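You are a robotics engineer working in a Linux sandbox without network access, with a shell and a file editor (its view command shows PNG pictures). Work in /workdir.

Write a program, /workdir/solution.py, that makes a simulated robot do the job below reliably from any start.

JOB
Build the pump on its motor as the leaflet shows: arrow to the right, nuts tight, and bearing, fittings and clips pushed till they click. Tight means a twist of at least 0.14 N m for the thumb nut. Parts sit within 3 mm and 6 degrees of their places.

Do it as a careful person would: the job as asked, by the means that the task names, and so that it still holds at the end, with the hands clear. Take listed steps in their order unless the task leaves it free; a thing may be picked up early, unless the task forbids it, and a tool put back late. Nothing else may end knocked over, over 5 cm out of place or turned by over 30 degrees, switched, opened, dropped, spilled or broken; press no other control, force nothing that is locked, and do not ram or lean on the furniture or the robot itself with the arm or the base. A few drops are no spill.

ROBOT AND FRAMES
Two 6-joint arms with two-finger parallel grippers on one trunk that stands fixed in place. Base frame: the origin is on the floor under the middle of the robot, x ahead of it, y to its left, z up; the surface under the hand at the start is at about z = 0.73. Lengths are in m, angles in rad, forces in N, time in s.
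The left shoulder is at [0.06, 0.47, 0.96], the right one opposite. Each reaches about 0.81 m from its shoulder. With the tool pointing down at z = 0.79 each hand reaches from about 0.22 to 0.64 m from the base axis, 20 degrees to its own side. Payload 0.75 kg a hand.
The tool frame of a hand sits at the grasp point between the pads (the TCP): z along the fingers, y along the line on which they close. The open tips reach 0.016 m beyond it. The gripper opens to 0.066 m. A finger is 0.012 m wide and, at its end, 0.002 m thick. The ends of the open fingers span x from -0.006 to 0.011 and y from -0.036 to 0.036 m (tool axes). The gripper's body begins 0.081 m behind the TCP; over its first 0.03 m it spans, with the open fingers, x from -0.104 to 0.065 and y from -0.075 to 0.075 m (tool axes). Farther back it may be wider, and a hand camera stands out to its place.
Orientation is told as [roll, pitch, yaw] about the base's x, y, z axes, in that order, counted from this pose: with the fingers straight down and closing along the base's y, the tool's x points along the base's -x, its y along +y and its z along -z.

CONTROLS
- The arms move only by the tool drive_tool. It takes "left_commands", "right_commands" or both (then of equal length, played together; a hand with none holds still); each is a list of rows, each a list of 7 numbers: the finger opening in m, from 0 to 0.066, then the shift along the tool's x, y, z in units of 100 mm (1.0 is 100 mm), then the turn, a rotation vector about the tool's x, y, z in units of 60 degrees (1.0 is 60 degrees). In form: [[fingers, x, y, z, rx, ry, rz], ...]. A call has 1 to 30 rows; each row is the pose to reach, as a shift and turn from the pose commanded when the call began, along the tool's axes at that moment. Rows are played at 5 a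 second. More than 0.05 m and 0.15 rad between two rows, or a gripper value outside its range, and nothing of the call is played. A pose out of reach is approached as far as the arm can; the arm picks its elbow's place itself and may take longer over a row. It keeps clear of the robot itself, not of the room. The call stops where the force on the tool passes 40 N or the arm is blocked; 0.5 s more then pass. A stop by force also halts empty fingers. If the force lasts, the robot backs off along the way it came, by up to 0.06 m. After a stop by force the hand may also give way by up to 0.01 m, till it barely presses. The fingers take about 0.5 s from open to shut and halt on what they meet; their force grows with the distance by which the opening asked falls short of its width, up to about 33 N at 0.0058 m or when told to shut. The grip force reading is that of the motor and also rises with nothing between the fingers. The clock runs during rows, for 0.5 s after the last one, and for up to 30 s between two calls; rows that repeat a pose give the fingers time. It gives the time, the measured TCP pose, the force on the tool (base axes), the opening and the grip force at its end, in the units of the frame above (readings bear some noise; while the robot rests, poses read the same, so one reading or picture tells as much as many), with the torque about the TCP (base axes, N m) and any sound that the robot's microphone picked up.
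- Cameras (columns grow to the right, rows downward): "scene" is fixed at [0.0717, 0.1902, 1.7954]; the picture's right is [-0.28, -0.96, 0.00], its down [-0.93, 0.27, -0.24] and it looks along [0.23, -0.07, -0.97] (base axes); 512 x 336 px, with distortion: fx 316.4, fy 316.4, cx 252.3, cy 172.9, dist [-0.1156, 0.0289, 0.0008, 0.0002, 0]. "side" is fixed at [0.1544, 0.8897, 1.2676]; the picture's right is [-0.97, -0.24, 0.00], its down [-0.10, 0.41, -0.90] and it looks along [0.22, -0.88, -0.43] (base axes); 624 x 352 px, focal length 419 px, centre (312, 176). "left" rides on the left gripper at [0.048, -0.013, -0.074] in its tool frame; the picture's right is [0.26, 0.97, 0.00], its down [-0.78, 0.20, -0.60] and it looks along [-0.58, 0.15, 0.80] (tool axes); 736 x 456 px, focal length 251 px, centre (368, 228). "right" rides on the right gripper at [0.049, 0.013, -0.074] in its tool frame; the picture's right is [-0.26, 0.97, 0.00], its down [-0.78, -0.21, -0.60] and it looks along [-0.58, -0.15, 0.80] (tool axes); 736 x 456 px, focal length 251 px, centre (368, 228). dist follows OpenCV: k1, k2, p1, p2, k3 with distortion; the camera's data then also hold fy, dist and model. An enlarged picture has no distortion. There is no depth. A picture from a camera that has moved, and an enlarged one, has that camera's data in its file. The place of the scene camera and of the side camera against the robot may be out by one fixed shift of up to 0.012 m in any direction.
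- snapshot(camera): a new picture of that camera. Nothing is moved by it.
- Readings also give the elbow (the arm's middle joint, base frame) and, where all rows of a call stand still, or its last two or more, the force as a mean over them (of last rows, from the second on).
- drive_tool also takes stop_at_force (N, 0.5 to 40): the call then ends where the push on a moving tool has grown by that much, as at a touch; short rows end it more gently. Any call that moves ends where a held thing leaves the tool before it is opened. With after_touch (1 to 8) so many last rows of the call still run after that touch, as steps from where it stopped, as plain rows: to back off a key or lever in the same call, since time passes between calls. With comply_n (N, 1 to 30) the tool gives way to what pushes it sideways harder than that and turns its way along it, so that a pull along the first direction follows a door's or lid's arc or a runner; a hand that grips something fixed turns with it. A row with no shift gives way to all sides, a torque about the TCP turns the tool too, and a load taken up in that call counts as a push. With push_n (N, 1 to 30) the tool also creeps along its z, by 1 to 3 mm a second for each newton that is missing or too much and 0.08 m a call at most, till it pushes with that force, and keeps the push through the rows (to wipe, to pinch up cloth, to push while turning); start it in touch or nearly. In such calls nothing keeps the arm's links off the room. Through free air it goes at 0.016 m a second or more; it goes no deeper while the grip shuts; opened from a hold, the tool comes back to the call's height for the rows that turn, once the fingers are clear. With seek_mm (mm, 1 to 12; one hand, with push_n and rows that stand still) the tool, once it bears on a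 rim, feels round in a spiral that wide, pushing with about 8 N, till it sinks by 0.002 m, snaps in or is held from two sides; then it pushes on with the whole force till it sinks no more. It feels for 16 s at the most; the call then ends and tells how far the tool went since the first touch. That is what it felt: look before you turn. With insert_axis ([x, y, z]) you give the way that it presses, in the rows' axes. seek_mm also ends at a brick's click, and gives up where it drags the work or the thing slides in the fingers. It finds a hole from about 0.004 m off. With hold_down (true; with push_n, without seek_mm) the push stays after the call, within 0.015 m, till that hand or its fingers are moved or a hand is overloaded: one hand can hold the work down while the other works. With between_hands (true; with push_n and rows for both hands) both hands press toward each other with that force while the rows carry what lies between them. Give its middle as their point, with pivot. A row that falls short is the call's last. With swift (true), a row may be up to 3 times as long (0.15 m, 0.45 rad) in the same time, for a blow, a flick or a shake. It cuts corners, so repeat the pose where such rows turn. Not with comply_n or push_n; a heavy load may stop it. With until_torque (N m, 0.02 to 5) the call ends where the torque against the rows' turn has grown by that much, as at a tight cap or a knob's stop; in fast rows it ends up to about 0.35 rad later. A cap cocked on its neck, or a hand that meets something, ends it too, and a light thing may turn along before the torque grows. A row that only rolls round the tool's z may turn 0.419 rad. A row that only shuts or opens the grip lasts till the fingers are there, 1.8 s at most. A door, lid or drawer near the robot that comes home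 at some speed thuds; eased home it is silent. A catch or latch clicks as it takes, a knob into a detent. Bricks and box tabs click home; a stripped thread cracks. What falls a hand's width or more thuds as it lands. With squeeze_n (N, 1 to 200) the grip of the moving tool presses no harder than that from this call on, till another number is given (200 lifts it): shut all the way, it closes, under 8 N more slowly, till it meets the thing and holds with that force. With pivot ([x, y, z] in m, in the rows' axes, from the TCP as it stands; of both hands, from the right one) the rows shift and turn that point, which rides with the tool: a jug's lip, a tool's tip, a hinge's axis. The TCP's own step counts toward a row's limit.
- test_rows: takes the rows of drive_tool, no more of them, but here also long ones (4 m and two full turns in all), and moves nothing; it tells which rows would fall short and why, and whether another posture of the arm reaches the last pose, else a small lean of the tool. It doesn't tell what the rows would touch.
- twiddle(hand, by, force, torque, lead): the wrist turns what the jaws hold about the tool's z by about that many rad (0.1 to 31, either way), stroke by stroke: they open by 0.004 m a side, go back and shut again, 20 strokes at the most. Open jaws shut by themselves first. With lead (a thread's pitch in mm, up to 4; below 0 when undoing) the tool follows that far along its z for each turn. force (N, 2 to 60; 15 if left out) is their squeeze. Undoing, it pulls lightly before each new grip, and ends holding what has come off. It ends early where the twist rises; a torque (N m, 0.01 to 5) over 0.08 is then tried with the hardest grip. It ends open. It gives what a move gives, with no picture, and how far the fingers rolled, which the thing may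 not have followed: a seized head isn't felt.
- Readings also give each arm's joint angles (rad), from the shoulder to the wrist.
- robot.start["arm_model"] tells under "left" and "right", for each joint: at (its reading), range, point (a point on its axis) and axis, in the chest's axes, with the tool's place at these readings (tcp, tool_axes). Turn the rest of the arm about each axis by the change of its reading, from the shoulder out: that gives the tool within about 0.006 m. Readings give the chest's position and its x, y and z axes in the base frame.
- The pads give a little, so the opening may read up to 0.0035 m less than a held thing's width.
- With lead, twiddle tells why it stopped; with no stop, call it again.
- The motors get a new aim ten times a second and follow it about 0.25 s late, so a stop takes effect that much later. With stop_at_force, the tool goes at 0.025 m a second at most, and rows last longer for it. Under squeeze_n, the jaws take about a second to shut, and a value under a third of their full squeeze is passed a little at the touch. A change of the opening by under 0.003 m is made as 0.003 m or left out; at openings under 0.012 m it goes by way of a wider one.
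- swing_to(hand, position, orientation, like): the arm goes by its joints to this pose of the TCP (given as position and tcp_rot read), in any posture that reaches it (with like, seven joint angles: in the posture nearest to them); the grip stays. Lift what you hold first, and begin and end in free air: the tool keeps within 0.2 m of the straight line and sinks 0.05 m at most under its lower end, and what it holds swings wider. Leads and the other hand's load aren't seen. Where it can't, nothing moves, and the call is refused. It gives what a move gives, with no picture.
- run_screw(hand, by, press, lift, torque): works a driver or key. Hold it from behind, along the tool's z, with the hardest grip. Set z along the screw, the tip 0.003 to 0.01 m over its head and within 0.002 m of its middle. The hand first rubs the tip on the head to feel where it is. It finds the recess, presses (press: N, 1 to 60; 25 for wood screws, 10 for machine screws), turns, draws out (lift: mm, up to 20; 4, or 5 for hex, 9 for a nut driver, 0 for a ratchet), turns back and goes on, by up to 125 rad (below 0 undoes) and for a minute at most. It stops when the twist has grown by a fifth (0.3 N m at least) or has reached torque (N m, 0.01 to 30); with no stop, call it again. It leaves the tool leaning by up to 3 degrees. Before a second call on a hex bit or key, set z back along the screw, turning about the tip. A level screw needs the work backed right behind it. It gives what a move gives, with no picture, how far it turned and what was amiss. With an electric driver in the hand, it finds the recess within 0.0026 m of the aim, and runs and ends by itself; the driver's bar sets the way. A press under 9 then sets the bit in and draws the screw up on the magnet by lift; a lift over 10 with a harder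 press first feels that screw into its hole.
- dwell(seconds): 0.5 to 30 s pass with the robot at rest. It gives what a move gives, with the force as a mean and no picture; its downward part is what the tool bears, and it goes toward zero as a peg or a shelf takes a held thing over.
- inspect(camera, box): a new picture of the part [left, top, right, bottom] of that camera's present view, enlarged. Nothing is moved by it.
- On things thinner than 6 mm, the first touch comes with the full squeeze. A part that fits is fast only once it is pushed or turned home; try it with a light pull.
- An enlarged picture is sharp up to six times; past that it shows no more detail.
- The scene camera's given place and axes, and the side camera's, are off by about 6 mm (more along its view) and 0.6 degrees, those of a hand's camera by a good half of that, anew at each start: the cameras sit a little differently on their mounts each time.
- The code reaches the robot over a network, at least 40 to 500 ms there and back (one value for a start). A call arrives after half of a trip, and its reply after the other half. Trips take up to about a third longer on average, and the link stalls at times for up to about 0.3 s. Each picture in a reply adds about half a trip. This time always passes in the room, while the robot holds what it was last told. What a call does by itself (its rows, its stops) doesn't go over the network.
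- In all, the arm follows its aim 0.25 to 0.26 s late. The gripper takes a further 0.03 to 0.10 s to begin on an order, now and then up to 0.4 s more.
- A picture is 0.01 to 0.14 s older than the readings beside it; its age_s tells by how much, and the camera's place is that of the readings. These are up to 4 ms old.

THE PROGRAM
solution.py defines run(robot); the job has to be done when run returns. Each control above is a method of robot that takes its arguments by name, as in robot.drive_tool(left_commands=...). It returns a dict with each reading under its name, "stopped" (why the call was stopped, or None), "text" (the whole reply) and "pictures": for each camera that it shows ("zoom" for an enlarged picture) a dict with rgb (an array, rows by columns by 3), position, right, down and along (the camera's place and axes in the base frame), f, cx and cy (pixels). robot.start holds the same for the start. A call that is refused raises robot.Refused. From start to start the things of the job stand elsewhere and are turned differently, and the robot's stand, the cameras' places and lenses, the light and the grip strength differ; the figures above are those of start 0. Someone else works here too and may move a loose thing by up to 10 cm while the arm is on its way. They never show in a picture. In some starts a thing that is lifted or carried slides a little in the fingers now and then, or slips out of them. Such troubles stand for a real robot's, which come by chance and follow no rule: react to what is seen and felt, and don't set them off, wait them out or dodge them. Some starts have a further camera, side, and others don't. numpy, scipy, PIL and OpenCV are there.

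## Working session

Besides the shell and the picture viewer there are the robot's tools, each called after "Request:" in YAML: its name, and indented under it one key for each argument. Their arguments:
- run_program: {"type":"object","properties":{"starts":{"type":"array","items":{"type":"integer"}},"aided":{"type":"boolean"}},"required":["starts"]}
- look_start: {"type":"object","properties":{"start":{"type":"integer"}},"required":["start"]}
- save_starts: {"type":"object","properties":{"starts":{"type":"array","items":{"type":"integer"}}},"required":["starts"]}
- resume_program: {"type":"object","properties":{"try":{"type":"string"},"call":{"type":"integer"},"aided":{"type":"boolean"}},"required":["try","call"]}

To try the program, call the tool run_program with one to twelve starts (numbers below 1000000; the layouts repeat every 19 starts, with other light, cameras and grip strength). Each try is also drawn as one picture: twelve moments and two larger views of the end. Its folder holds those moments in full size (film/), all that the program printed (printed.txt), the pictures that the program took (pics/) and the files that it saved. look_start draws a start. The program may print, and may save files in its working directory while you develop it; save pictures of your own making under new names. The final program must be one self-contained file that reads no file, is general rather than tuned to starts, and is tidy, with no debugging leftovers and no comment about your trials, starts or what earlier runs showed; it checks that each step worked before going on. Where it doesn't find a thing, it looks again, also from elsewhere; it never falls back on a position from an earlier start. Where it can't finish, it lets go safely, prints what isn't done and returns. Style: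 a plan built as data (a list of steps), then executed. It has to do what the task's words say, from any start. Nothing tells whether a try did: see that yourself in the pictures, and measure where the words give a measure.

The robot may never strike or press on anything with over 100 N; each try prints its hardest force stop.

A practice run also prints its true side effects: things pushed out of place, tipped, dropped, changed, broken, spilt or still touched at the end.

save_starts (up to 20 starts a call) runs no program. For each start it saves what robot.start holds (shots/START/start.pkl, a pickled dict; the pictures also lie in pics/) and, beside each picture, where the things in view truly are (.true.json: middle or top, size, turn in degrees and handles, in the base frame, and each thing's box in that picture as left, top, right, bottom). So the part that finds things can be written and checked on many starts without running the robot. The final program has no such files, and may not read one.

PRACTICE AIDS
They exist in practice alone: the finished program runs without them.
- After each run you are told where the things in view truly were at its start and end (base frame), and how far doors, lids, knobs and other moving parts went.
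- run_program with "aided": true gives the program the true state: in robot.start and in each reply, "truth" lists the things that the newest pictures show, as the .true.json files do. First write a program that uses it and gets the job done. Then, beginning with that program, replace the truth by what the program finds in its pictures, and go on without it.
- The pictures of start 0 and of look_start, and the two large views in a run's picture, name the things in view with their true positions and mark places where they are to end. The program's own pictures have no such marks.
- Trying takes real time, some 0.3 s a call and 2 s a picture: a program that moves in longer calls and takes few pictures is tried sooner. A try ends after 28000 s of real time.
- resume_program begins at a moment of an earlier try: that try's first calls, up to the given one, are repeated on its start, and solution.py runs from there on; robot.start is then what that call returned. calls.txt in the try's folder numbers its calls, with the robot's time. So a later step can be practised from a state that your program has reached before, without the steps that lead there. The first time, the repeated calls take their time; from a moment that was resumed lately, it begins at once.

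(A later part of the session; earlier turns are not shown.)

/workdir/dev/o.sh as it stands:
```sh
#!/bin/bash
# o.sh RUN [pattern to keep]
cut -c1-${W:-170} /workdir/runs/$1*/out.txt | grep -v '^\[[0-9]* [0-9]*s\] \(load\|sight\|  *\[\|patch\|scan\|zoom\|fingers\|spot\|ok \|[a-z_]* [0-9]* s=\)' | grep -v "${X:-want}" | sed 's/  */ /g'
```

```bash
cd /workdir; grep 'SETBACK\|ROBOT\|WRONG\|MISSING\|EXTRA\|TIGHT\|FAILED' runs/050_start23/out.txt | cut -c1-170 | sed 's/  */ /g'; X='want\|mark\|BEND' W=170 dev/o.sh 050_start23 | sed -n '/STEP thumb nut 1/,$p' | head -70
```

```text
[97 126s] EXTRA clip [ 460.14 -356.89 732.47]
[97 126s] EXTRA holder [444.98 276.61 734.4 ]
[139 174s] ROBOT drive_tool None [('heard', 'snap')]
[643 902s] SETBACK the thumb nut 1 can't be turned on its stud
[666 935s] SETBACK the thumb nut 1 can't be turned on its stud
[729 1024s] SETBACK the thumb nut 1 doesn't go in
[754 1056s] SETBACK the thumb nut 1 can't be turned on its stud
[765 1070s] SETBACK the thumb nut 1 can't be turned on its stud
[778 1086s] SETBACK the thumb nut 1 can't be turned on its stud
[779 1086s] FAILED the thumb nut 1 can't be turned on its stud
[779 1086s] SETBACK the thumb nut can't be put down
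[780 1087s] SETBACK the thumb nut can't be put down
[781 1087s] SETBACK the thumb nut can't be put down
[558 797s] STEP thumb nut 1
[558 797s] LEG thumb nut right 38 True 0.54 [ 605.51 -125.1 736.95] 0.0
[566 808s] miss [13.99 -1.99 16.34]
[568 810s] miss [-0.82 1.53 -1.24]
[570 811s] miss [2.88 0.27 1.13]
[572 813s] miss [-0.26 1.99 -1.32]
[573 814s] grip 0.0184 33.2
[575 817s] held [-0.1 -1.58 -0.11 0.22 1.39 -0.17] [-0.38 0.45 -1.43 0.02 1.25 -0.02]
[577 824s] J [-0.4 0. 24.9 0.1 0.8 0. ] F [ 1. 0. -0.] [([0.534, 0.025, 0.921], 10.0, 2)]
[579 826s] J [ 1.2 -0.1 15.7 -0.1 0.4 -0. ] F [ 3. 2. -0.] [([0.533, 0.025, 0.911], 9.0, 2)]
[581 829s] J [-0.9 -0.2 13.4 0.3 -0.1 0. ] F [-2. -3. -1.] [([0.535, 0.024, 0.909], 9.0, 1)]
[583 831s] J [-0.2 -1.1 9.3 -0.7 0.1 -0. ] F [-2. -2. 1.] [([0.533, 0.025, 0.905], 9.0, 2)]
[585 834s] J [-0.3 -2. 8.6 2.4 0.2 -0. ] F [3. 3. 4.] [([0.534, 0.026, 0.905], 9.0, 2)]
[587 836s] J [ 2.7 1. 10.8 0.1 -0.3 -0. ] F [-0. -0. -2.] [([0.53, 0.024, 0.907], 10.0, 1)]
[589 838s] J [ 1.1 1.1 12.6 0. -0.1 0. ] F [-0. 1. -1.] [([0.532, 0.024, 0.909], 9.0, 1)]
[591 841s] J [-1.3 -0.7 18.9 -0.2 0.4 0. ] F [ 0. -1. -1.] [([0.535, 0.025, 0.915], 9.0, 1)]
[593 843s] J [-0.6 -0.5 17. -0.2 0.1 0. ] F [-0. -0. 0.] [([0.534, 0.025, 0.913], 9.0, 1)]
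[595 846s] J [-0.5 -0.6 9. -0.9 0.1 0. ] F [0. 1. 2.] [([0.534, 0.025, 0.905], 9.0, 1)]
[597 848s] J [-0.4 -0.3 8.9 -0.5 0.1 0. ] F [-2. -2. 1.] [([0.534, 0.025, 0.905], 9.0, 1)]
[599 850s] J [-0.3 -0.3 17.8 -0. 0.2 0. ] F [-3. -2. -1.] [([0.534, 0.025, 0.914], 10.0, 1)]
[601 853s] J [-0.6 -0.5 8.8 1.8 0.2 -0. ] F [0. 0. 2.] [([0.534, 0.025, 0.905], 9.0, 2)]
[603 855s] J [-1.6 -1.6 8.8 -2.3 0.1 0. ] F [0. 1. 6.] [([0.535, 0.025, 0.905], 9.0, 1)]
[605 857s] J [-1.3 2.8 9.7 1.8 0.2 -0. ] F [-1. -0. 0.] [([0.534, 0.022, 0.906], 9.0, 2)]
[607 860s] J [ 2.9 0.1 13.3 0.7 -0.4 0. ] F [-2. -1. -1.] [([0.531, 0.026, 0.91], 10.0, 1)]
[609 862s] J [ 0. -0.9 11.8 -1.3 0.3 0. ] F [ 2. 1. -1.] [([0.534, 0.025, 0.908], 9.0, 1)]
[611 864s] J [ 0.5 1.2 13.9 0.9 0.1 -0. ] F [-0. 0. -2.] [([0.533, 0.024, 0.91], 9.0, 1)]
[613 867s] J [ 1.8 0.4 8.6 -0.2 -0.1 -0. ] F [-1. -0. 3.] [([0.532, 0.025, 0.905], 9.0, 1)]
[615 869s] J [ 0.8 -1.2 8.7 -1. 0.4 -0. ] F [2. 1. 1.] [([0.533, 0.026, 0.905], 9.0, 1)]
[617 871s] J [ 0.4 0.4 16.5 0.3 -0.1 0. ] F [ 0. -0. -0.] [([0.533, 0.025, 0.913], 9.0, 1)]
[619 873s] J [-0.6 1.4 13.1 0. -0.3 0. ] F [-0. 0. -0.] [([0.534, 0.024, 0.909], 9.0, 1)]
[621 876s] J [-1.5 1. 8.7 -0.6 0.3 -0. ] F [0. 1. 0.] [([0.535, 0.024, 0.905], 9.0, 1)]
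[623 878s] J [-1.7 0.2 8.6 -0.4 0.8 -0. ] F [-1. -0. 4.] [([0.535, 0.024, 0.905], 9.0, 0)]
[625 881s] J [-2.2 -3.5 15.5 -0.2 0.5 0. ] F [2. 1. 0.] [([0.537, 0.028, 0.912], 9.0, 1)]
[627 883s] J [ 1.7 -0.3 12. 0.4 -0.2 0. ] F [ 1. 1. -1.] [([0.533, 0.026, 0.908], 10.0, 2)]
[629 885s] J [ 0.4 -1.7 15.2 -0.6 0.2 -0. ] F [ 2. 2. -0.] [([0.534, 0.027, 0.911], 10.0, 1)]
[631 888s] J [ 1.9 3.2 7.7 0.5 -0.2 -0. ] F [-1. -1. -0.] [([0.531, 0.023, 0.904], 10.0, 1)]
[633 890s] J [0.8 2.5 6.3 2.6 0.4 0. ] F [-0. 0. -0.] [([0.532, 0.022, 0.903], 7.0, 4)]
[635 893s] J [ 2.5 1.7 12.2 1.3 -0.3 -0. ] F [-0. 1. 0.] [([0.531, 0.023, 0.909], 8.0, 3)]
[637 895s] J [ 1.1 0. 17.6 -0.2 0.3 -0. ] F [ 2. 2. -1.] [([0.533, 0.024, 0.914], 8.0, 1)]
[639 897s] J [ 1.9 0.8 15. 0. -0.1 0. ] F [ 0. 1. -1.] [([0.532, 0.024, 0.912], 8.0, 2)]
[641 899s] J [ 0.3 0.7 14.1 -0.2 0.1 -0. ] F [ 1. 0. -0.] [([0.534, 0.023, 0.911], 8.0, 1)]
[643 902s] J [ 1. 2.1 4.8 -0.2 0.1 0. ] F [2. 3. 0.] [([0.532, 0.022, 0.902], -6.0, 0)]
[643 902s] SETBACK the thumb nut 1 can't be turned on its stud
[644 903s] SAVED setback1 call 644 clock None
[648 910s] J [-0.4 1. 20.5 -1.4 0.1 0. ] F [ 1. -0. -0.] [([0.534, 0.023, 0.917], 2.0, 1)]
[650 913s] J [-0.9 0. 13.5 -0.6 -0.3 0. ] F [ 1. 1. -1.] [([0.535, 0.024, 0.91], 2.0, 1)]
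[652 916s] J [-2.8 -0.8 8.4 -0.5 -0.2 0. ] F [2. 2. 2.] [([0.537, 0.024, 0.905], 2.0, 1)]
[654 919s] J [-3.6 -2.1 8.4 -0.7 0.3 0. ] F [1. 1. 4.] [([0.538, 0.025, 0.905], 2.0, 1)]
[656 922s] J [ 0.2 -1.2 17.1 0.5 0.4 0. ] F [ 2. 2. -0.] [([0.534, 0.026, 0.914], 2.0, 1)]
[658 924s] J [ 1. -0.2 12.8 -0.7 -0.1 -0. ] F [ 3. 2. -1.] [([0.533, 0.025, 0.909], 2.0, 1)]
[660 927s] J [ 0.9 0.6 8.4 0.6 -0.2 -0. ] F [-3. -2. -1.] [([0.533, 0.024, 0.905], 2.0, 3)]
[662 929s] J [-1.3 -0.1 10.3 -0.2 -0.4 0. ] F [ 3. 1. -0.] [([0.535, 0.024, 0.906], 2.0, 2)]
[664 932s] J [ 0. 2.2 7.5 -0.6 -0.1 0. ] F [-0. -0. 1.] [([0.533, 0.023, 0.904], 2.0, 2)]
[666 935s] J [ 1.3 2.4 5.1 -1.3 0.2 0. ] F [2. 2. 2.] [([0.532, 0.022, 0.902], 1.0, 0)]
[666 935s] SETBACK the thumb nut 1 can't be turned on its stud
[667 936s] SAVED setback2 call 667 clock None
[671 943s] J [-1.8 2.3 23.9 0.3 -0.3 0. ] F [ 1. 0. -0.] [([0.535, 0.021, 0.92], 0.0, 1)]
[673 946s] J [ 0.3 0. 16.4 0.3 0.1 0. ] F [ 2. 2. -0.] [([0.534, 0.024, 0.913], 0.0, 0)]
[675 949s] J [ 0.7 0.9 7.7 0.2 -0. -0. ] F [-2. -2. 1.] [([0.533, 0.024, 0.904], 1.0, 1)]
[677 952s] J [-0.5 -1.1 8.4 -1. 0.1 -0. ] F [0. 1. 4.] [([0.534, 0.025, 0.905], 1.0, 1)]
[679 955s] J [ 0.6 2.7 8. 0.4 0. -0. ] F [-1. -1. -1.] [([0.533, 0.022, 0.904], 1.0, 2)]
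[681 957s] J [-0.1 -0.5 15.5 0. -0.3 -0. ] F [ 3. 1. -0.] [([0.534, 0.025, 0.912], 1.0, 1)]
[683 960s] J [-1.2 -0.5 8.4 -0.5 0.5 0. ] F [2. 1. 3.] [([0.535, 0.025, 0.905], 1.0, 1)]
[685 963s] J [-1.2 -0.7 8.5 -0.7 0.5 -0. ] F [0. 0. 1.] [([0.535, 0.025, 0.905], 1.0, 0)]
[687 965s] J [-0.1 0.2 14.9 0. -0.1 0. ] F [-3. -3. -1.] [([0.534, 0.025, 0.912], 2.0, 1)]
[689 968s] J [-1.5 -0.2 8.4 -0.4 0.3 -0. ] F [-0. 0. 2.] [([0.536, 0.025, 0.905], 1.0, 1)]
[691 971s] J [-1.2 -0.9 8.6 -0.2 0.3 -0. ] F [-1. -1. 3.] [([0.536, 0.026, 0.905], 1.0, 1)]
[693 973s] J [ 0.2 -1.1 13.6 0.1 -0.4 0. ] F [2. 1. 0.] [([0.535, 0.027, 0.91], 1.0, 2)]
[695 976s] J [-0.6 0.4 12.4 -0.2 0.5 0. ] F [1. 2. 0.] [([0.535, 0.025, 0.909], 1.0, 1)]
[697 978s] J [ 2.8 0.7 14.4 0.4 -0.1 0. ] F [-0. -0. -1.] [([0.533, 0.026, 0.911], 2.0, 2)]
```

```bash
cd /workdir; for s in 23 31 26 28; do stat -c '%w %y %n' runs/050_start$s/out.txt; done; sed -n '/^\[56[4-9] /,/^\[58[1] /p' runs/050_start23/out.txt | grep -v 'want\|patch\|     \[' | cut -c1-150; grep 'CHECK' runs/050_start23/out.txt | cut -c1-100
```

```text
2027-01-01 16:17:51.773805781 +0000 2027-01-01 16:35:59.170613082 +0000 runs/050_start23/out.txt
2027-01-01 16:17:52.129805794 +0000 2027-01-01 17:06:04.588784790 +0000 runs/050_start31/out.txt
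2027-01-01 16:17:52.013805790 +0000 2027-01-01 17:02:44.357895335 +0000 runs/050_start26/out.txt
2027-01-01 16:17:51.501805772 +0000 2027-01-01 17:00:33.789543468 +0000 runs/050_start28/out.txt
[564 806s] sight 379 s=0.60 z=0.8 n=151 [ 603.9  -125.92  730.5 ]
[566 808s] sight 380 s=0.54 z=0.5 n=160 [ 602.65 -126.08  729.9 ]
[566 808s]    miss [13.99 -1.99 16.34]
[568 810s] sight 381 s=0.42 z=0.9 n=162 [ 601.67 -125.93  730.61]
[568 810s]    miss [-0.82  1.53 -1.24]
[570 811s] sight 382 s=0.43 z=1.1 n=165 [ 602.2  -126.12  730.98]
[570 811s]    miss [2.88 0.27 1.13]
[572 813s] sight 383 s=0.41 z=0.5 n=163 [ 601.77 -125.9   730.43]
[572 813s]    miss [-0.26  1.99 -1.32]
[573 814s]    grip 0.0184 33.2
[575 817s] load 384 s=0.44 z=0.8 n=127 [ 6.59  0.45 20.53]
[575 817s]    held [-0.1  -1.58 -0.11  0.22  1.39 -0.17] [-0.38  0.45 -1.43  0.02  1.25 -0.02]
[577 824s] load 385 s=0.57 z=0.4 n=92 [ 6.7   0.38 20.55]
[577 824s] sight 386 s=0.71 z=2.9 n=386 [514.38   2.2  732.81]
[577 824s]    J [-0.4  0.  24.9  0.1  0.8  0. ] F [ 1.  0. -0.] [([0.534, 0.025, 0.921], 10.0, 2)]
[579 826s] load 387 s=0.55 z=0.5 n=93 [ 6.7   0.38 20.55]
[579 826s] sight 388 s=0.71 z=4.0 n=424 [513.88   1.05 730.51]
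[579 826s]    J [ 1.2 -0.1 15.7 -0.1  0.4 -0. ] F [ 3.  2. -0.] [([0.533, 0.025, 0.911], 9.0, 2)]
[581 829s] load 389 s=0.54 z=0.4 n=95 [ 6.69  0.4  20.55]
[143 177s]    CHECK bearing [ 0.28 -0.3   0.52 -0.38 -0.22  0.  ]
[178 219s]    CHECK bearing housing [ 0.36  0.62  0.54  0.06 -0.11 -0.06]
[229 281s]    CHECK diaphragm [-0.24  0.23  0.02 -0.11 -0.17  0.18]
[255 316s]    CHECK valve plate [ 0.47 -0.48 -0.13 -0.14  0.02  0.01]
[289 369s]    CHECK cartridge 1 [ 1.08 -0.73  3.96  0.04  0.51 -0.  ]
[307 393s]    CHECK cartridge 1 [ 0.83 -0.58 -1.02 -0.33 -0.17 -0.  ]
[347 462s]    CHECK cartridge 2 [ 0.38  0.78  1.45 -0.1   1.46 -0.  ]
[365 489s]    CHECK cartridge 2 [ 0.7   0.24 -0.98  1.38  0.6  -0.  ]
[428 594s]    CHECK cartridge 3 [0.25 0.59 3.28 0.03 0.64 0.  ]
[446 632s]    CHECK cartridge 3 [ 0.63  0.37 -0.1   0.6   0.38  0.  ]
[477 681s]    CHECK cartridge 4 [ 0.16 -0.35  4.05  0.25 -0.27  0.  ]
[495 710s]    CHECK cartridge 4 [ 0.64 -0.77  0.54  1.89  1.66  0.  ]
[497 711s]    CHECK cartridge 1 [ 0.95 -0.61 -1.62  0.29 -0.   -0.  ]
[499 712s]    CHECK cartridge 2 [ 0.8  -0.14 -1.25  1.14  1.02  0.  ]
[501 713s]    CHECK cartridge 3 [ 0.86 -0.08 -1.02  1.36  0.51 -0.  ]
[557 796s]    CHECK cover [ 0.24 -0.61 -0.13 -0.77 -0.29  0.71]
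```

```bash
cd /workdir; ls; ls src dev; wc -l src/*; cat dev/build.sh; cat dev/hook.py | head -150
```

```text
__pycache__
dev
pics
runs
shots
solution.py
src
start0
dev:
__pycache__
base0.py
build.sh
cal0.pkl
cal3.pkl
cart.pkl
ed.py
env.py
finger.pkl
hook.py
m.png
m2.png
mont.py
motors.pkl
o.sh
o1.txt
o2.txt
side.pkl
t1.py
t10.py
t11.py
t12.py
t13.py
t14.py
t15.py
t16.py
t17.py
t18.py
t19.py
t2.py
t20.py
t21.py
t22.py
t23.py
t24.py
t25.py
t26.py
t26b.py
t26c.py
t27.py
t28.py
t3.py
t30.py
t31.py
t32.py
t33.py
t34.py
t35.py
t36.py
t37.py
t38.py
t39.py
t4.py
t40.py
t41.py
t42.py
t43.py
t44.py
t45.py
t46.py
t47.py
t48.py
t49.py
t5.py
t50.py
t51.py
t52.py
t53.py
t54.py
t55.py
t56.py
t57.py
t58.py
t6.py
t7.py
t8.py
t9.py
x_a.py
x_f.py
x_full.py
x_pick.py
x_s.py
x_survey.py
x_t.py

src:
a_head.py
b_geom.py
c_shape.py
d_view.py
e_models.py
f_kin.py
f_parts.py
g_arm.py
h_sight.py
i_bench.py
j_route.py
k_work.py
l_join.py
m_screw.py
n_plan.py
    31 src/a_head.py
    92 src/b_geom.py
   154 src/c_shape.py
   192 src/d_view.py
   107 src/e_models.py
    64 src/f_kin.py
   151 src/f_parts.py
   262 src/g_arm.py
   134 src/h_sight.py
   254 src/i_bench.py
   217 src/j_route.py
   234 src/k_work.py
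   275 src/l_join.py
   110 src/m_screw.py
    40 src/n_plan.py
  2317 total
#!/bin/bash
# usage: build.sh [extra dev files]  -> /workdir/solution.py
cd /workdir; { for f in src/*.py; do cat $f; echo; echo; done; for f in "$@"; do cat dev/$f; echo; done; } > solution.py; python3 -m py_compile solution.py && wc -l solution.py
import os,pickle,time,sys,json
sys.path.insert(0,'/workdir/dev')
np.set_printoptions(precision=2,suppress=True,linewidth=200)
KK=np.array([1000]*3+[57.3]*3)
_out=open('out.txt','w'); _t0=time.time(); _calls=[0]
def log(*a):
    print(f'[{_calls[0]} {time.time()-_t0:.0f}s]',*a,file=_out); _out.flush()
def draw(view,items,gamma=0.7,blockers=None):
    im=(255*(view.rgb[:,:,::-1]/255.)**gamma).astype(np.uint8).copy()
    for shape,pose in items:
        t=Trace(shape,pose,view,blockers).search(3)
        if not len(t.points): continue
        m,w=t.misses(pose,1.5)
        for p,ww in zip(t.pixels,w): cv2.circle(im,(int(p[0]*16),int(p[1]*16)),18,(0,255,0) if ww>0.3 else (255,0,255),-1,cv2.LINE_AA,4)
    return im
_n=[0]
def drawfit(fit,name):
    os.makedirs('fits',exist_ok=True); t=fit.traces[0]; im=(255*(t.view.rgb[:,:,::-1]/255.)**.7).astype(np.uint8).copy()
    if len(t.points):
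        w=t.misses(fit.pose,1.5)[1]
        for p,ww in zip(t.view.project(apply(fit.pose,t.points))[0],w): cv2.circle(im,(int(p[0]*16),int(p[1]*16)),18,(0,255,0) if ww>0.3 else (255,0,255),-1,cv2.LINE_AA,4)
    _n[0]+=1; f=f'fits/{_n[0]:04d}_{name}.jpg'; cv2.putText(im,f'{_n[0]} {name} s={fit.support:.2f} z={fit.surprise:.1f}',(4,448),0,.6,(0,255,255),2); cv2.imwrite(f,im,[1,88]); return _n[0]
class Proxy:
    def __init__(s,r): s._r=r; s.start=s.first=r.start; s.Refused=r.Refused; s.last=r.start
    def __getattr__(s,n):
        f=getattr(s._r,n)
        def g(**k):
            _calls[0]+=1; r=f(**k)
            if 'truth' in r: s.truth=r['truth']
            extra=[x for x in r if 'sound' in x or 'hear' in x]
            if r.get('stopped') or extra: log('   ROBOT',n,r.get('stopped'),[(x,r[x]) for x in extra])
            s.last=r; return r
        return g
def pack(v): return (cv2.imencode('.jpg',v.rgb,[1,97,cv2.IMWRITE_JPEG_SAMPLING_FACTOR,cv2.IMWRITE_JPEG_SAMPLING_FACTOR_444])[1],v.f,v.centre,v.pose)
def keep_scan(g,marked):
    os.makedirs('fits',exist_ok=True); _n[0]+=1
    px,d=g.view.project(GRID); im=(255*(sample(g.view.rgb,px)[:,:,::-1]/255.)**.7).astype(np.uint8); im[~g.view.holds(px)|(d<.05)]=0
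    im=np.ascontiguousarray(im); cv2.drawContours(im,cv2.findContours(marked,cv2.RETR_LIST,cv2.CHAIN_APPROX_NONE)[0],-1,(0,255,0),1)
    cv2.imwrite(f'fits/{_n[0]:04d}_scan.jpg',im[::-1,::-1],[1,88]); log('scan',_n[0],g.wood)
def note(name,fit): log(name,drawfit(fit,name),f's={fit.support:.2f} z={fit.surprise:.1f} n={fit.count}',fit.pose[:3,3]*1000)
def start_no(): return int(os.getcwd().split('start')[-1].split('_')[0])
def true_things():
    import glob; out={}
    for f in glob.glob(f'/workdir/shots/{start_no()%19}/pics/*.true.json'):
        for t in json.load(open(f))['things']: out[(t['name'],tuple(t['centre']))]=t
    return list(out.values())
def check_things(things):
    left=list(things)
    for t in true_things():
        c=np.array(t['centre']); near=[x for x in left if norm((x.middle()-c)[:2])<.02 and x.kind is not HOLDER]
        if not near: log('MISSING',t['name'],c); continue
        x=min(near,key=lambda x:norm(x.middle()-c)); left.remove(x)
        tilt=angle_between(x.pose[:3,2],Z)/DEG
        log('ok ' if x.kind.name.split()[-1] in t['name'] and abs(tilt-t['tilt'])<20 else 'WRONG',t['name'],x.kind.name,(x.middle()-c)*1000,t['tilt'],round(tilt))
    for x in left: log('EXTRA',x.kind.name,x.middle()*1000)
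KN={k.name:k for k in KINDS}
def save(w,tag,extra=None):
    T=lambda t:t and (t.kind.name,t.pose,t.width)
    d=dict(start=w.robot.first,calls=_calls[0],nearest=w.bench.nearest,E=w.errors.__dict__,things=[T(t) for t in w.bench.things],built={k:T(t) for k,t in w.eyes.built.items()},
           leaflet=w.bench.furniture.hulls[1:],arms=[dict(fr={k:v for k,v in a.friction.__dict__.items() if k!='linkage'},aim=a.aim,jaws=a.jaws,camera=a.camera,held=T(a.held)) for a in w.arms],extra=extra)
    pickle.dump(d,open(f'state_{tag}.pkl','wb')); log('SAVED',tag,'call',_calls[0],'clock',w.robot.last.get('clock'))
def restore(robot,path):
    d=pickle.load(open(path,'rb')); now=robot.start; robot.start=robot.first=d['start']; w=Workshop(robot); _calls[0]=d['calls']
    T=lambda t:t and Thing(KN[t[0]],t[1],t[2])
    w.errors.__dict__.update(d['E']); w.bench.things=[T(t) for t in d['things']]; w.bench.nearest=d.get('nearest',.25); w.eyes.built={k:T(t) for k,t in d['built'].items()}; w.eyes.rebuild()
    if d['leaflet']: w.bench.furnish(Shape().solid(d['leaflet'][0]/MM))
    for a,x in zip(w.arms,d['arms']):
        a.friction.__dict__.update(x['fr']); a.aim,a.jaws,a.camera,a.held=x['aim'],x['jaws'],x['camera'],T(x['held'])
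        if 'left_opening' in now: a.read(now)
    if 'left_opening' not in now:
        r=robot.dwell(seconds=.5); [a.read(r) for a in w.arms]
    return w,d['extra']
def zoom(w,name,cam='side',point=None,r=.06):
    p=w.robot.first['pictures'].get(cam)
    if p is None: return
    v=View(p); px,d=v.project(apply(w.errors.motor(),.12*Z) if point is None else point); h=max(r*v.f/d,v.size[1]/12); hw=h*v.size[0]/v.size[1]
    px=np.clip(px,(hw,h),v.size-(hw,h)); z=w.robot.inspect(camera=cam,box=[int(x) for x in(px[0]-hw,px[1]-h,px[0]+hw,px[1]+h)])['pictures']['zoom']
    _n[0]+=1; cv2.imwrite(f'fits/{_n[0]:04d}_{cam}_{name}.jpg',(255*(np.asarray(z['rgb'])[:,:,::-1]/255.)**.7).astype(np.uint8)); log('zoom',_n[0],name)
os.makedirs('fits',exist_ok=True)
VERBOSE=[False]
def trace_move(arm,goal,before,way):
    if VERBOSE[0]:
        J=arm.linkage.jacobian(arm.joints); f=lambda v:' '.join(f'{x:6.1f}' for x in v*1000)
        log('   want',f(goal-before),'| over',f(arm.joints-goal),'| mm',f(J[:3]@(arm.joints-goal)),'| E',f(arm.friction.state[:3]),'| mu',arm.friction.state[18:])
_sb=[0]
def setback(w,e):
    _sb[0]+=1; log('SETBACK',e)
    try: zoom(w,'setback'); save(w,f'setback{_sb[0]}')
    except Exception as x: log('nosave',x)
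def tr(w,name='nut',z=.85):
    return [(x['centre'],x['yaw'],x['tilt']) for x in getattr(w.robot,'truth',[]) if name in x['name'] and x['centre'][2]>z]
def bends(arm):
    tau=-arm.linkage.jacobian(arm.joints).T@np.append(arm.force,arm.torque); d=arm.aim-arm.joints-arm.friction.offset(arm.joints)
    log('   BEND',(d*1000).round(),'tau',tau.round(2),'F',arm.force.round(1),arm.torque)
```

```bash
cd /workdir; cat src/a_head.py src/b_geom.py src/c_shape.py src/d_view.py
```

```text
"""Builds the quad pump on its motor.

The arms' readings are too rough for the fits of the job, so every grasp and every joint is
steered by sight: edge models of the parts are fitted to the hand cameras' pictures.
"""
import contextlib
import itertools

import cv2
import numpy as np
from scipy.spatial import ConvexHull, cKDTree
from scipy.spatial.transform import Rotation

MM = 0.001
DEG = np.pi / 180
X, Y, Z = np.eye(3)
HANDS = ("left", "right")
TABLE = 0.73
MOTOR_FOOT = TABLE + 0.002


class Setback(Exception):
    """Something didn't go as meant; the step may be tried again."""

    weight = 1


class Impasse(Setback):
    """A setback that trying again will hardly mend."""

    weight = 3
# ---------------------------------------------------------------- frames


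def unit(v):
    v = np.asarray(v, float)
    return v / np.maximum(np.linalg.norm(v, axis=-1, keepdims=True), 1e-12)


def norm(v):
    return float(np.linalg.norm(v))


def wrap(angle):
    return (angle + np.pi) % (2 * np.pi) - np.pi


def rot(vector):
    return cv2.Rodrigues(np.asarray(vector, float))[0]


def rotvec(matrix):
    return Rotation.from_matrix(matrix[:3, :3]).as_rotvec()


def frame(rotation=None, origin=(0, 0, 0)):
    pose = np.eye(4)
    if rotation is not None:
        pose[:3, :3] = rotation[:3, :3]
    pose[:3, 3] = origin
    return pose


def shift(x=0.0, y=0.0, z=0.0):
    return frame(None, (x, y, z))


def turn(vector):
    return frame(rot(vector))


def inv(pose):
    return frame(pose[:3, :3].T, -pose[:3, :3].T @ pose[:3, 3])


def apply(pose, points):
    return np.asarray(points, float) @ pose[:3, :3].T + pose[:3, 3]


def moved(pose, step):
    """The pose shifted by step[:3] and turned about its origin by step[3:], in the outer axes."""
    step = np.concatenate([step, np.zeros(6 - len(step))])
    return frame(rot(step[3:]) @ pose[:3, :3], pose[:3, 3] + step[:3])


def gap(pose, start):
    """The step that moves start to pose."""
    return np.concatenate([pose[:3, 3] - start[:3, 3], rotvec(pose[:3, :3] @ start[:3, :3].T)])


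def blend(start, end, share):
    return moved(start, share * gap(end, start))


def align(a, b):
    """The smallest turn that takes direction a to direction b."""
    axis = np.cross(a, b)
    if norm(axis) < 1e-9 and np.dot(a, b) < 0:
        return rot(np.pi * unit(np.cross(a, X if abs(a[0]) < 0.9 * norm(a) else Y)))
    return rot(unit(axis) * np.arctan2(norm(axis), np.dot(a, b)))


def angle_between(a, b):
    return float(np.arctan2(norm(np.cross(a, b)), np.dot(a, b)))


def heading(v):
    return float(np.arctan2(v[1], v[0]))


def cross_matrix(v):
    return np.array([[0, -v[2], v[1]], [v[2], 0, -v[0]], [-v[1], v[0], 0]])


def spread(shifts, turns, axes=None, lever=None):
    """Covariance of a step, from deviations along the given axes; the turns act through a lever."""
    sigma = np.concatenate([np.broadcast_to(shifts, 3), np.broadcast_to(turns, 3)])
    root = np.diag(sigma)
    if axes is not None:
        root = np.kron(np.eye(2), axes[:3, :3]) @ root
    if lever is not None:
        root[:3] -= cross_matrix(lever) @ root[3:]
    return root @ root.T
# ---------------------------------------------------------------- edge models


def circle(radius, count, centre=(0, 0), phase=0.0):
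    angle = phase + np.arange(count) * 2 * np.pi / count
    return np.column_stack([np.cos(angle), np.sin(angle)]) * radius + centre


def corners(half):
    return [(half, half), (-half, half), (-half, -half), (half, -half)]


class Shape:
    """Sharp edges, round outlines and convex solids of a thing. Built in mm, kept in m."""

    def __init__(self):
        self.points, self.tangents = np.zeros((0, 3)), np.zeros((0, 3))
        self.cones, self.balls, self.solids, self.hulls = [], [], [], []

    def edge(self, points, tangents):
        self.points = np.vstack([self.points, np.asarray(points) * MM])
        self.tangents = np.vstack([self.tangents, unit(tangents)])
        return self

    def line(self, a, b):
        a, b = np.asarray(a, float), np.asarray(b, float)
        count = max(2, int(norm(b - a) / 0.9 + 0.37))
        share = (np.arange(count)[:, None] + 1) / (count + 1)
        return self.edge(a + share * (b - a), np.tile(b - a, (count, 1)))

    def loop(self, polygon, z):
        for a, b in zip(polygon, [*polygon[1:], polygon[0]]):
            self.line((*a, z), (*b, z))
        return self

    def ring(self, radius, z, centre=(0, 0), keep=None):
        rim = circle(1.0, max(16, 4 * int(radius * 1.8 + 0.37)), phase=0.05)
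        rim = rim if keep is None else rim[keep(rim)]
        return self.edge(np.column_stack([rim * radius + centre, np.full(len(rim), z)]),
                         np.column_stack([-rim[:, 1], rim[:, 0], np.zeros(len(rim))]))

    def solid(self, points):
        points = np.asarray(points, float) * MM
        planes = ConvexHull(points).equations
        self.solids.append(planes[np.unique(planes.round(5), axis=0, return_index=True)[1]])
        self.hulls.append(points)
        return self

    def block(self, polygon, low, high):
        return self.solid([(*p, z) for p in polygon for z in (low, high)])

    def prism(self, polygon, low, high):
        for p in polygon:
            self.line((*p, low), (*p, high))
        return self.loop(polygon, low).loop(polygon, high).block(polygon, low, high)

    def flank(self, r0, z0, r1, z1, centre=(0, 0)):
        self.cones.append((shift(*np.multiply((*centre, z0), MM)), r0 * MM, r1 * MM, (z1 - z0) * MM))
        return self

    def drum(self, r0, z0, r1, z1, centre=(0, 0), rims=(True, True)):
        ends = ((r0, z0), (r1, z1))
        for (r, z), drawn in zip(ends, rims):
            if drawn:
                self.ring(r, z, centre)
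        sides = 12 if r0 < 3 else 24
        self.solid([(*p, z) for r, z in ends for p in circle(r, sides, centre)])
        return self.flank(r0, z0, r1, z1, centre)

    def ball(self, radius, centre):
        self.balls.append((np.multiply(centre, MM), radius * MM))
        return self

    def slab(self, half, radius, low, high, rims=(True, True)):
        """A square plate with round corners."""
        inner = half - radius
        for z in itertools.compress((low, high), rims):
            for s in (-half, half):
                self.line((-inner, s, z), (inner, s, z)).line((s, -inner, z), (s, inner, z))
            for c in corners(inner):
                self.ring(radius, z, c, lambda rim: np.all(rim * c > 0, axis=1))
        for c in corners(inner):
            self.flank(radius, low, radius, high, c)
        return self.block([p for c in corners(inner) for p in circle(radius, 12, c)], low, high)

    def add(self, other, pose=np.eye(4), edges=True):
        if edges:
            self.points = np.vstack([self.points, apply(pose, other.points)])
            self.tangents = np.vstack([self.tangents, other.tangents @ pose[:3, :3].T])
            self.cones += [(pose @ cone[0], *cone[1:]) for cone in other.cones]
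            self.balls += [(apply(pose, centre), radius) for centre, radius in other.balls]
        self.solids += [planes @ inv(pose) for planes in other.solids]
        self.hulls += [apply(pose, hull) for hull in other.hulls]
        return self

    def narrowed(self, share):
        """The shape squeezed along its x to that share of its width, without its round outlines."""
        shape, scale = Shape(), np.array([share, 1, 1])
        for hull in self.hulls:
            shape.solid(hull * scale / MM)
        return shape.edge(self.points * scale / MM, self.tangents * scale)

    def outline(self, eye):
        """Points and tangents of the edges and of the round outlines as they lie for this eye."""
        points, tangents = [self.points], [self.tangents]
        for pose, r0, r1, length in self.cones:
            local = apply(inv(pose), eye)
            cosine = (r0 - (r0 - r1) / length * local[2]) / max(norm(local[:2]), 1e-9)
            count = max(1, int(length / 0.9 / MM + 0.37))
            share = (np.arange(count)[:, None] + 0.5) / count
            for side in (-1, 1):
                angle = heading(local) + side * np.arccos(np.clip(cosine, -1, 1))
                out = np.array([np.cos(angle), np.sin(angle), 0]) * (abs(cosine) < 0.95)
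                along = (r1 - r0) * out + length * Z
                points.append(apply(pose, r0 * out + share * along))
                tangents.append(np.tile(pose[:3, :3] @ unit(along), (count, 1)))
        for centre, radius in self.balls:
            axes, rim = align(Z, eye - centre)[:, :2], circle(1.0, 20)
            points.append(centre + radius * rim @ axes.T)
            tangents.append(rim[:, ::-1] * (-1, 1) @ axes.T)
        return np.vstack(points), np.vstack(tangents)

    def hides(self, points, eye, grown):
        """Which of the points lie behind or in a solid that is grown by so much."""
        hidden = np.zeros(len(points), bool)
        rays = eye - points
        for planes, hull in zip(self.solids, self.hulls):
            centre = hull.mean(axis=0)
            size = np.linalg.norm(hull - centre, axis=1).max() + 2 * abs(grown)
            near = np.flatnonzero(~hidden & (np.linalg.norm(np.cross(centre - points, unit(rays)), axis=1) < size))
            rate = rays[near] @ planes[:, :3].T + 1e-12
            meet = (grown - planes[:, 3] - points[near] @ planes[:, :3].T) / rate
            enter = np.where(rate < 0, meet, 0).max(axis=1, initial=0)
            leave = np.where(rate > 0, meet, 1).min(axis=1, initial=1)
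            hidden[near] = enter < leave
        return hidden

    def clearance(self, points):
        """About how far the nearest of the points is from the solids."""
        return min(float((p[:, :3] @ points.T + p[:, 3:]).max(axis=0).min(initial=1)) for p in self.solids)

    def vertices(self):
        return np.vstack(self.hulls)

    def cloud(self, spacing):
        """Points spread over the solids' faces, corners first."""
        points = list(self.hulls)
        for hull in self.hulls:
            for triangle in hull[ConvexHull(hull).simplices]:
                count = int(np.ptp(triangle, axis=0).max() / spacing * 1.5) + 1
                a, b = np.triu_indices(count + 1)
                points.append(np.column_stack([a, b - a, count - b]) @ triangle / count)
        points = np.vstack(points)
        return points[np.unique(np.floor(points / spacing) @ (1, 2 ** 12, 2 ** 24), return_index=True)[1]]
# ---------------------------------------------------------------- pictures and model fitting

BINS = 12


class View:
    """A picture without distortion, and its camera's pose in some frame."""

    def __init__(self, picture, pose=None):
        self.rgb = np.asarray(picture["rgb"])
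        self.f, self.centre = picture["f"], np.array([picture["cx"], picture["cy"]]) - 0.5
        self.size = np.array(self.rgb.shape[1::-1])
        axes = np.array([picture["right"], picture["down"], picture["along"]]).T
        self.pose = frame(Rotation.from_matrix(axes).as_matrix(), picture["position"]) if pose is None else pose
        self.cache = {}

    def placed(self, pose):
        view = object.__new__(View)
        view.__dict__.update(self.__dict__, pose=pose)
        return view

    def project(self, points):
        local = apply(inv(self.pose), points)
        depth = np.maximum(local[..., 2:], 1e-4)
        return self.centre + self.f * local[..., :2] / depth, depth[..., 0]

    def rays(self, pixels):
        flat = (np.asarray(pixels, float) - self.centre) / self.f
        return np.concatenate([flat, np.ones_like(flat[..., :1])], axis=-1) @ self.pose[:3, :3].T

    def on_plane(self, pixels, z):
        rays = self.rays(pixels)
        return self.pose[:3, 3] + rays * (z - self.pose[2, 3]) / np.minimum(rays[..., 2:], -1e-6)

    def holds(self, pixels, border=3):
        return np.all((pixels > border) & (pixels < self.size - 1 - border), axis=-1)

    def smooth(self):
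        if "smooth" not in self.cache:
            self.cache["smooth"] = cv2.GaussianBlur(self.rgb.astype(np.float32), (0, 0), 1.0)
        return self.cache["smooth"]

    def colours(self, points):
        return sample(self.smooth(), self.project(points)[0][None])[0]

    def slopes(self):
        """The picture's slopes along columns and rows, in units of its grain."""
        if "slopes" not in self.cache:
            mix = np.array([[1, 1, 1], [1.5, -1.5, 0], [0.75, 0.75, -1.5]], np.float32)
            image = np.sqrt(self.smooth() + 12) @ mix.T
            pair = [cv2.Sobel(image, cv2.CV_32F, *order, ksize=3) for order in ((1, 0), (0, 1))]
            grain = np.quantile(np.sqrt((pair[0] ** 2 + pair[1] ** 2).sum(axis=2))[::3, ::3], 0.4)
            self.cache["slopes"] = [slope / max(float(grain), 0.4) for slope in pair]
        return self.cache["slopes"]

    def responses(self, cell):
        """For each direction a coarse map of how clearly an edge runs across it nearby."""
        if cell not in self.cache:
            gx, gy = self.slopes()
            xx, yy, xy = (cv2.blur((a * b).sum(axis=2), (3, 3)) for a, b in ((gx, gx), (gy, gy), (gx, gy)))
            strength = np.sqrt(np.hypot(xx - yy, 2 * xy))
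            clear = (strength ** 2 / (strength ** 2 + 16)).astype(np.float32)
            direction = 0.5 * np.arctan2(2 * xy, xx - yy)
            maps = []
            for k in range(BINS):
                facing = np.clip((np.cos(2 * (direction - k * np.pi / BINS)) - 0.7) / 0.25, 0, 1)
                near = cv2.dilate((clear * facing).astype(np.float32), np.ones((cell | 1, cell | 1)))
                near = cv2.GaussianBlur(near, (0, 0), 0.45 * cell)
                maps.append(near[cell // 2::cell, cell // 2::cell])
            maps = np.array(maps)
            self.cache[cell] = maps - 0.5 * cv2.blur(maps.mean(axis=0), (5, 5))
        return self.cache[cell]


def sample(image, pixels):
    return cv2.remap(image, pixels.astype(np.float32), None, cv2.INTER_LINEAR, borderMode=cv2.BORDER_REPLICATE)


class Trace:
    """The model's edge points that a view should show, and the picture's edges beside them."""

    def __init__(self, shape, pose, view, blockers=None, spacing=5, border=4):
        eye = view.pose[:3, 3]
        own_eye = apply(inv(pose), eye)
        points, tangents = shape.outline(own_eye)
        pixels, depth = view.project(apply(pose, points))
        along = view.project(apply(pose, points + 1e-4 * tangents))[0] - pixels
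        length = np.linalg.norm(along, axis=1) * depth / view.f / 1e-4
        index = np.flatnonzero(view.holds(pixels, border) & (depth > 0.01) & (length > 0.15))
        index = index[~shape.hides(points[index], own_eye, -0.06 * MM)]
        if blockers is not None:
            index = index[~blockers.hides(apply(pose, points[index]), eye, 0.8 * MM)]
        cells = np.floor(pixels[index] / spacing) @ (1, 4096)
        index = index[np.sort(np.unique(cells, return_index=True)[1])]
        self.view, self.index, self.points = view, index, points[index]
        self.pixels, self.normals = pixels[index], unit(along[index])[:, ::-1] * (1, -1)
        self.offsets = self.strengths = np.zeros((0, 1))

    def search(self, reach):
        if not len(self.points):
            return self
        steps = np.arange(-reach - 1, reach + 2)
        nx, ny = self.normals.T[:, :, None, None]
        line = self.pixels[:, None] + steps[:, None] * self.normals[:, None]
        beside = self.normals[:, None, ::-1] * (1, -1)
        gx, gy = (sum(sample(g, line + k * beside) for k in (-2, 0, 2)) / 3 for g in self.view.slopes())
        across = np.linalg.norm(gx * nx + gy * ny, axis=2)
        askew = np.linalg.norm(gx * ny - gy * nx, axis=2)
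        before, here, after = across[:, :-2], across[:, 1:-1], across[:, 2:]
        peak = (here >= before) & (here > after) & (here > 1.7) & (askew[:, 1:-1] < 0.5 * here + 0.4)
        strength = np.where(peak & self.view.holds(line[:, 1:-1], 1), here, 0)
        fine = steps[1:-1] + 0.5 * (before - after) / np.minimum(before - 2 * here + after, -1e-6)
        best = np.argsort(-strength, axis=1)[:, :4]
        self.strengths = np.take_along_axis(strength, best, axis=1)
        self.offsets = np.take_along_axis(fine, best, axis=1)
        return self

    def misses(self, pose, scale):
        """For each point the distance in pixels to its likeliest edge, and that edge's weight."""
        pixels = self.view.project(apply(pose, self.points))[0]
        miss = self.offsets - ((pixels - self.pixels) * self.normals).sum(axis=1, keepdims=True)
        clear = self.strengths ** 2 / (self.strengths ** 2 + 9)
        rank = self.strengths / (self.strengths.max(axis=1, keepdims=True) + 1e-9)
        weight = clear * rank ** 0.3 * np.exp(-0.5 * np.minimum(miss / scale, 30) ** 2)
        best = np.arange(len(miss)), weight.argmax(axis=1)
        return miss[best], weight[best]

    def jacobian(self, pose):
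        view, points = self.view, apply(pose, self.points)
        local = apply(inv(view.pose), points)
        slope = np.column_stack([self.normals, -(self.normals * local[:, :2]).sum(axis=1) / local[:, 2]])
        slope = view.f / local[:, 2:] * slope @ view.pose[:3, :3].T
        return np.hstack([slope, np.cross(points - pose[:3, 3], slope)])


class Fit:
    """A model's pose, drawn onto the pictures' edges from a guess and held by a prior."""

    def __init__(self, shape, views, guess, prior, cov, blockers=None, reaches=(10, 5, 3)):
        self.pose, hold = guess, np.linalg.inv(cov)
        for reach in reaches:
            self.traces = [Trace(shape, self.pose, v, blockers).search(reach) for v in views]
            traces = [t for t in self.traces if len(t.points)]
            for scale in np.geomspace(0.6 * reach, max(0.25 * reach, 1.0), 5):
                info, pull = hold.copy(), hold @ gap(prior, self.pose)
                for trace in traces:
                    miss, weight = trace.misses(self.pose, scale)
                    rows = trace.jacobian(self.pose)
                    weighted = rows.T * weight / (2.0 * scale) ** 2
                    info += weighted @ rows
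                    pull += weighted @ miss
                self.pose = moved(self.pose, np.linalg.solve(info, pull))
        weights = np.concatenate([t.misses(self.pose, 1.5)[1] for t in traces] + [np.zeros(0)])
        off = gap(self.pose, prior)
        self.cov, self.count = np.linalg.inv(info), len(weights)
        self.support = float(weights.sum() / (len(weights) + 8))
        self.surprise = float(np.sqrt(off @ hold @ off))
        self.merit = self.support - 0.004 * self.surprise ** 2


def slides(shape, pose, view, reach, blockers=None, cell=4, count=3):
    """The best places for the model when it slides across the picture, as (score, pose)."""
    trace = Trace(shape, pose, view, blockers, spacing=2 * cell, border=-reach // 2)
    if len(trace.points) < 6:
        return []
    span = int(reach / cell) + 1
    pad = 2 * span + 2
    maps = np.pad(view.responses(cell), ((0, 0), (pad, pad), (pad, pad)), constant_values=0.1)
    bins = np.round(np.arctan2(*trace.normals.T[::-1]) * BINS / np.pi).astype(int) % BINS
    cells = np.round((trace.pixels - cell // 2) / cell).astype(int) + pad - span
    score = sum(maps[k, v:v + 2 * span + 1, u:u + 2 * span + 1] for k, (u, v) in zip(bins, cells))
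    score = (score / (len(bins) + 4)).astype(np.float32)
    peaks = np.argwhere(score >= cv2.dilate(score, np.ones((5, 5))))
    middle, depth = view.project(apply(pose, trace.points.mean(axis=0)))
    found = []
    for v, u in sorted(peaks, key=lambda p: -score[tuple(p)])[:count]:
        slide = view.rays(middle + (np.array([u, v]) - span) * cell) - view.rays(middle)
        found.append((float(score[v, u]), moved(pose, slide * depth)))
    return found


def locate(shape, views, guesses, cov, reach, blockers=None, tries=4, prior=None, cell=4, reaches=(16, 10, 5, 3)):
    """The best fit of the model within about `reach` metres of one of the guesses."""
    view, starts = views[0], []
    for guess in guesses:
        pixels = int(min(reach * view.f / view.project(guess[:3, 3])[1], 300)) + 4
        starts += [(*found, guess) for found in slides(shape, guess, view, pixels, blockers, cell)]
    starts.sort(key=lambda start: -start[0])
    starts = [s for s in starts[:tries] if s[0] > 0.7 * starts[0][0]] or [(0, guesses[0], guesses[0])]
    fits = [Fit(shape, views, pose, guess if prior is None else prior, cov, blockers, reaches)
            for _, pose, guess in starts]
    return max(fits, key=lambda fit: fit.merit)
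```

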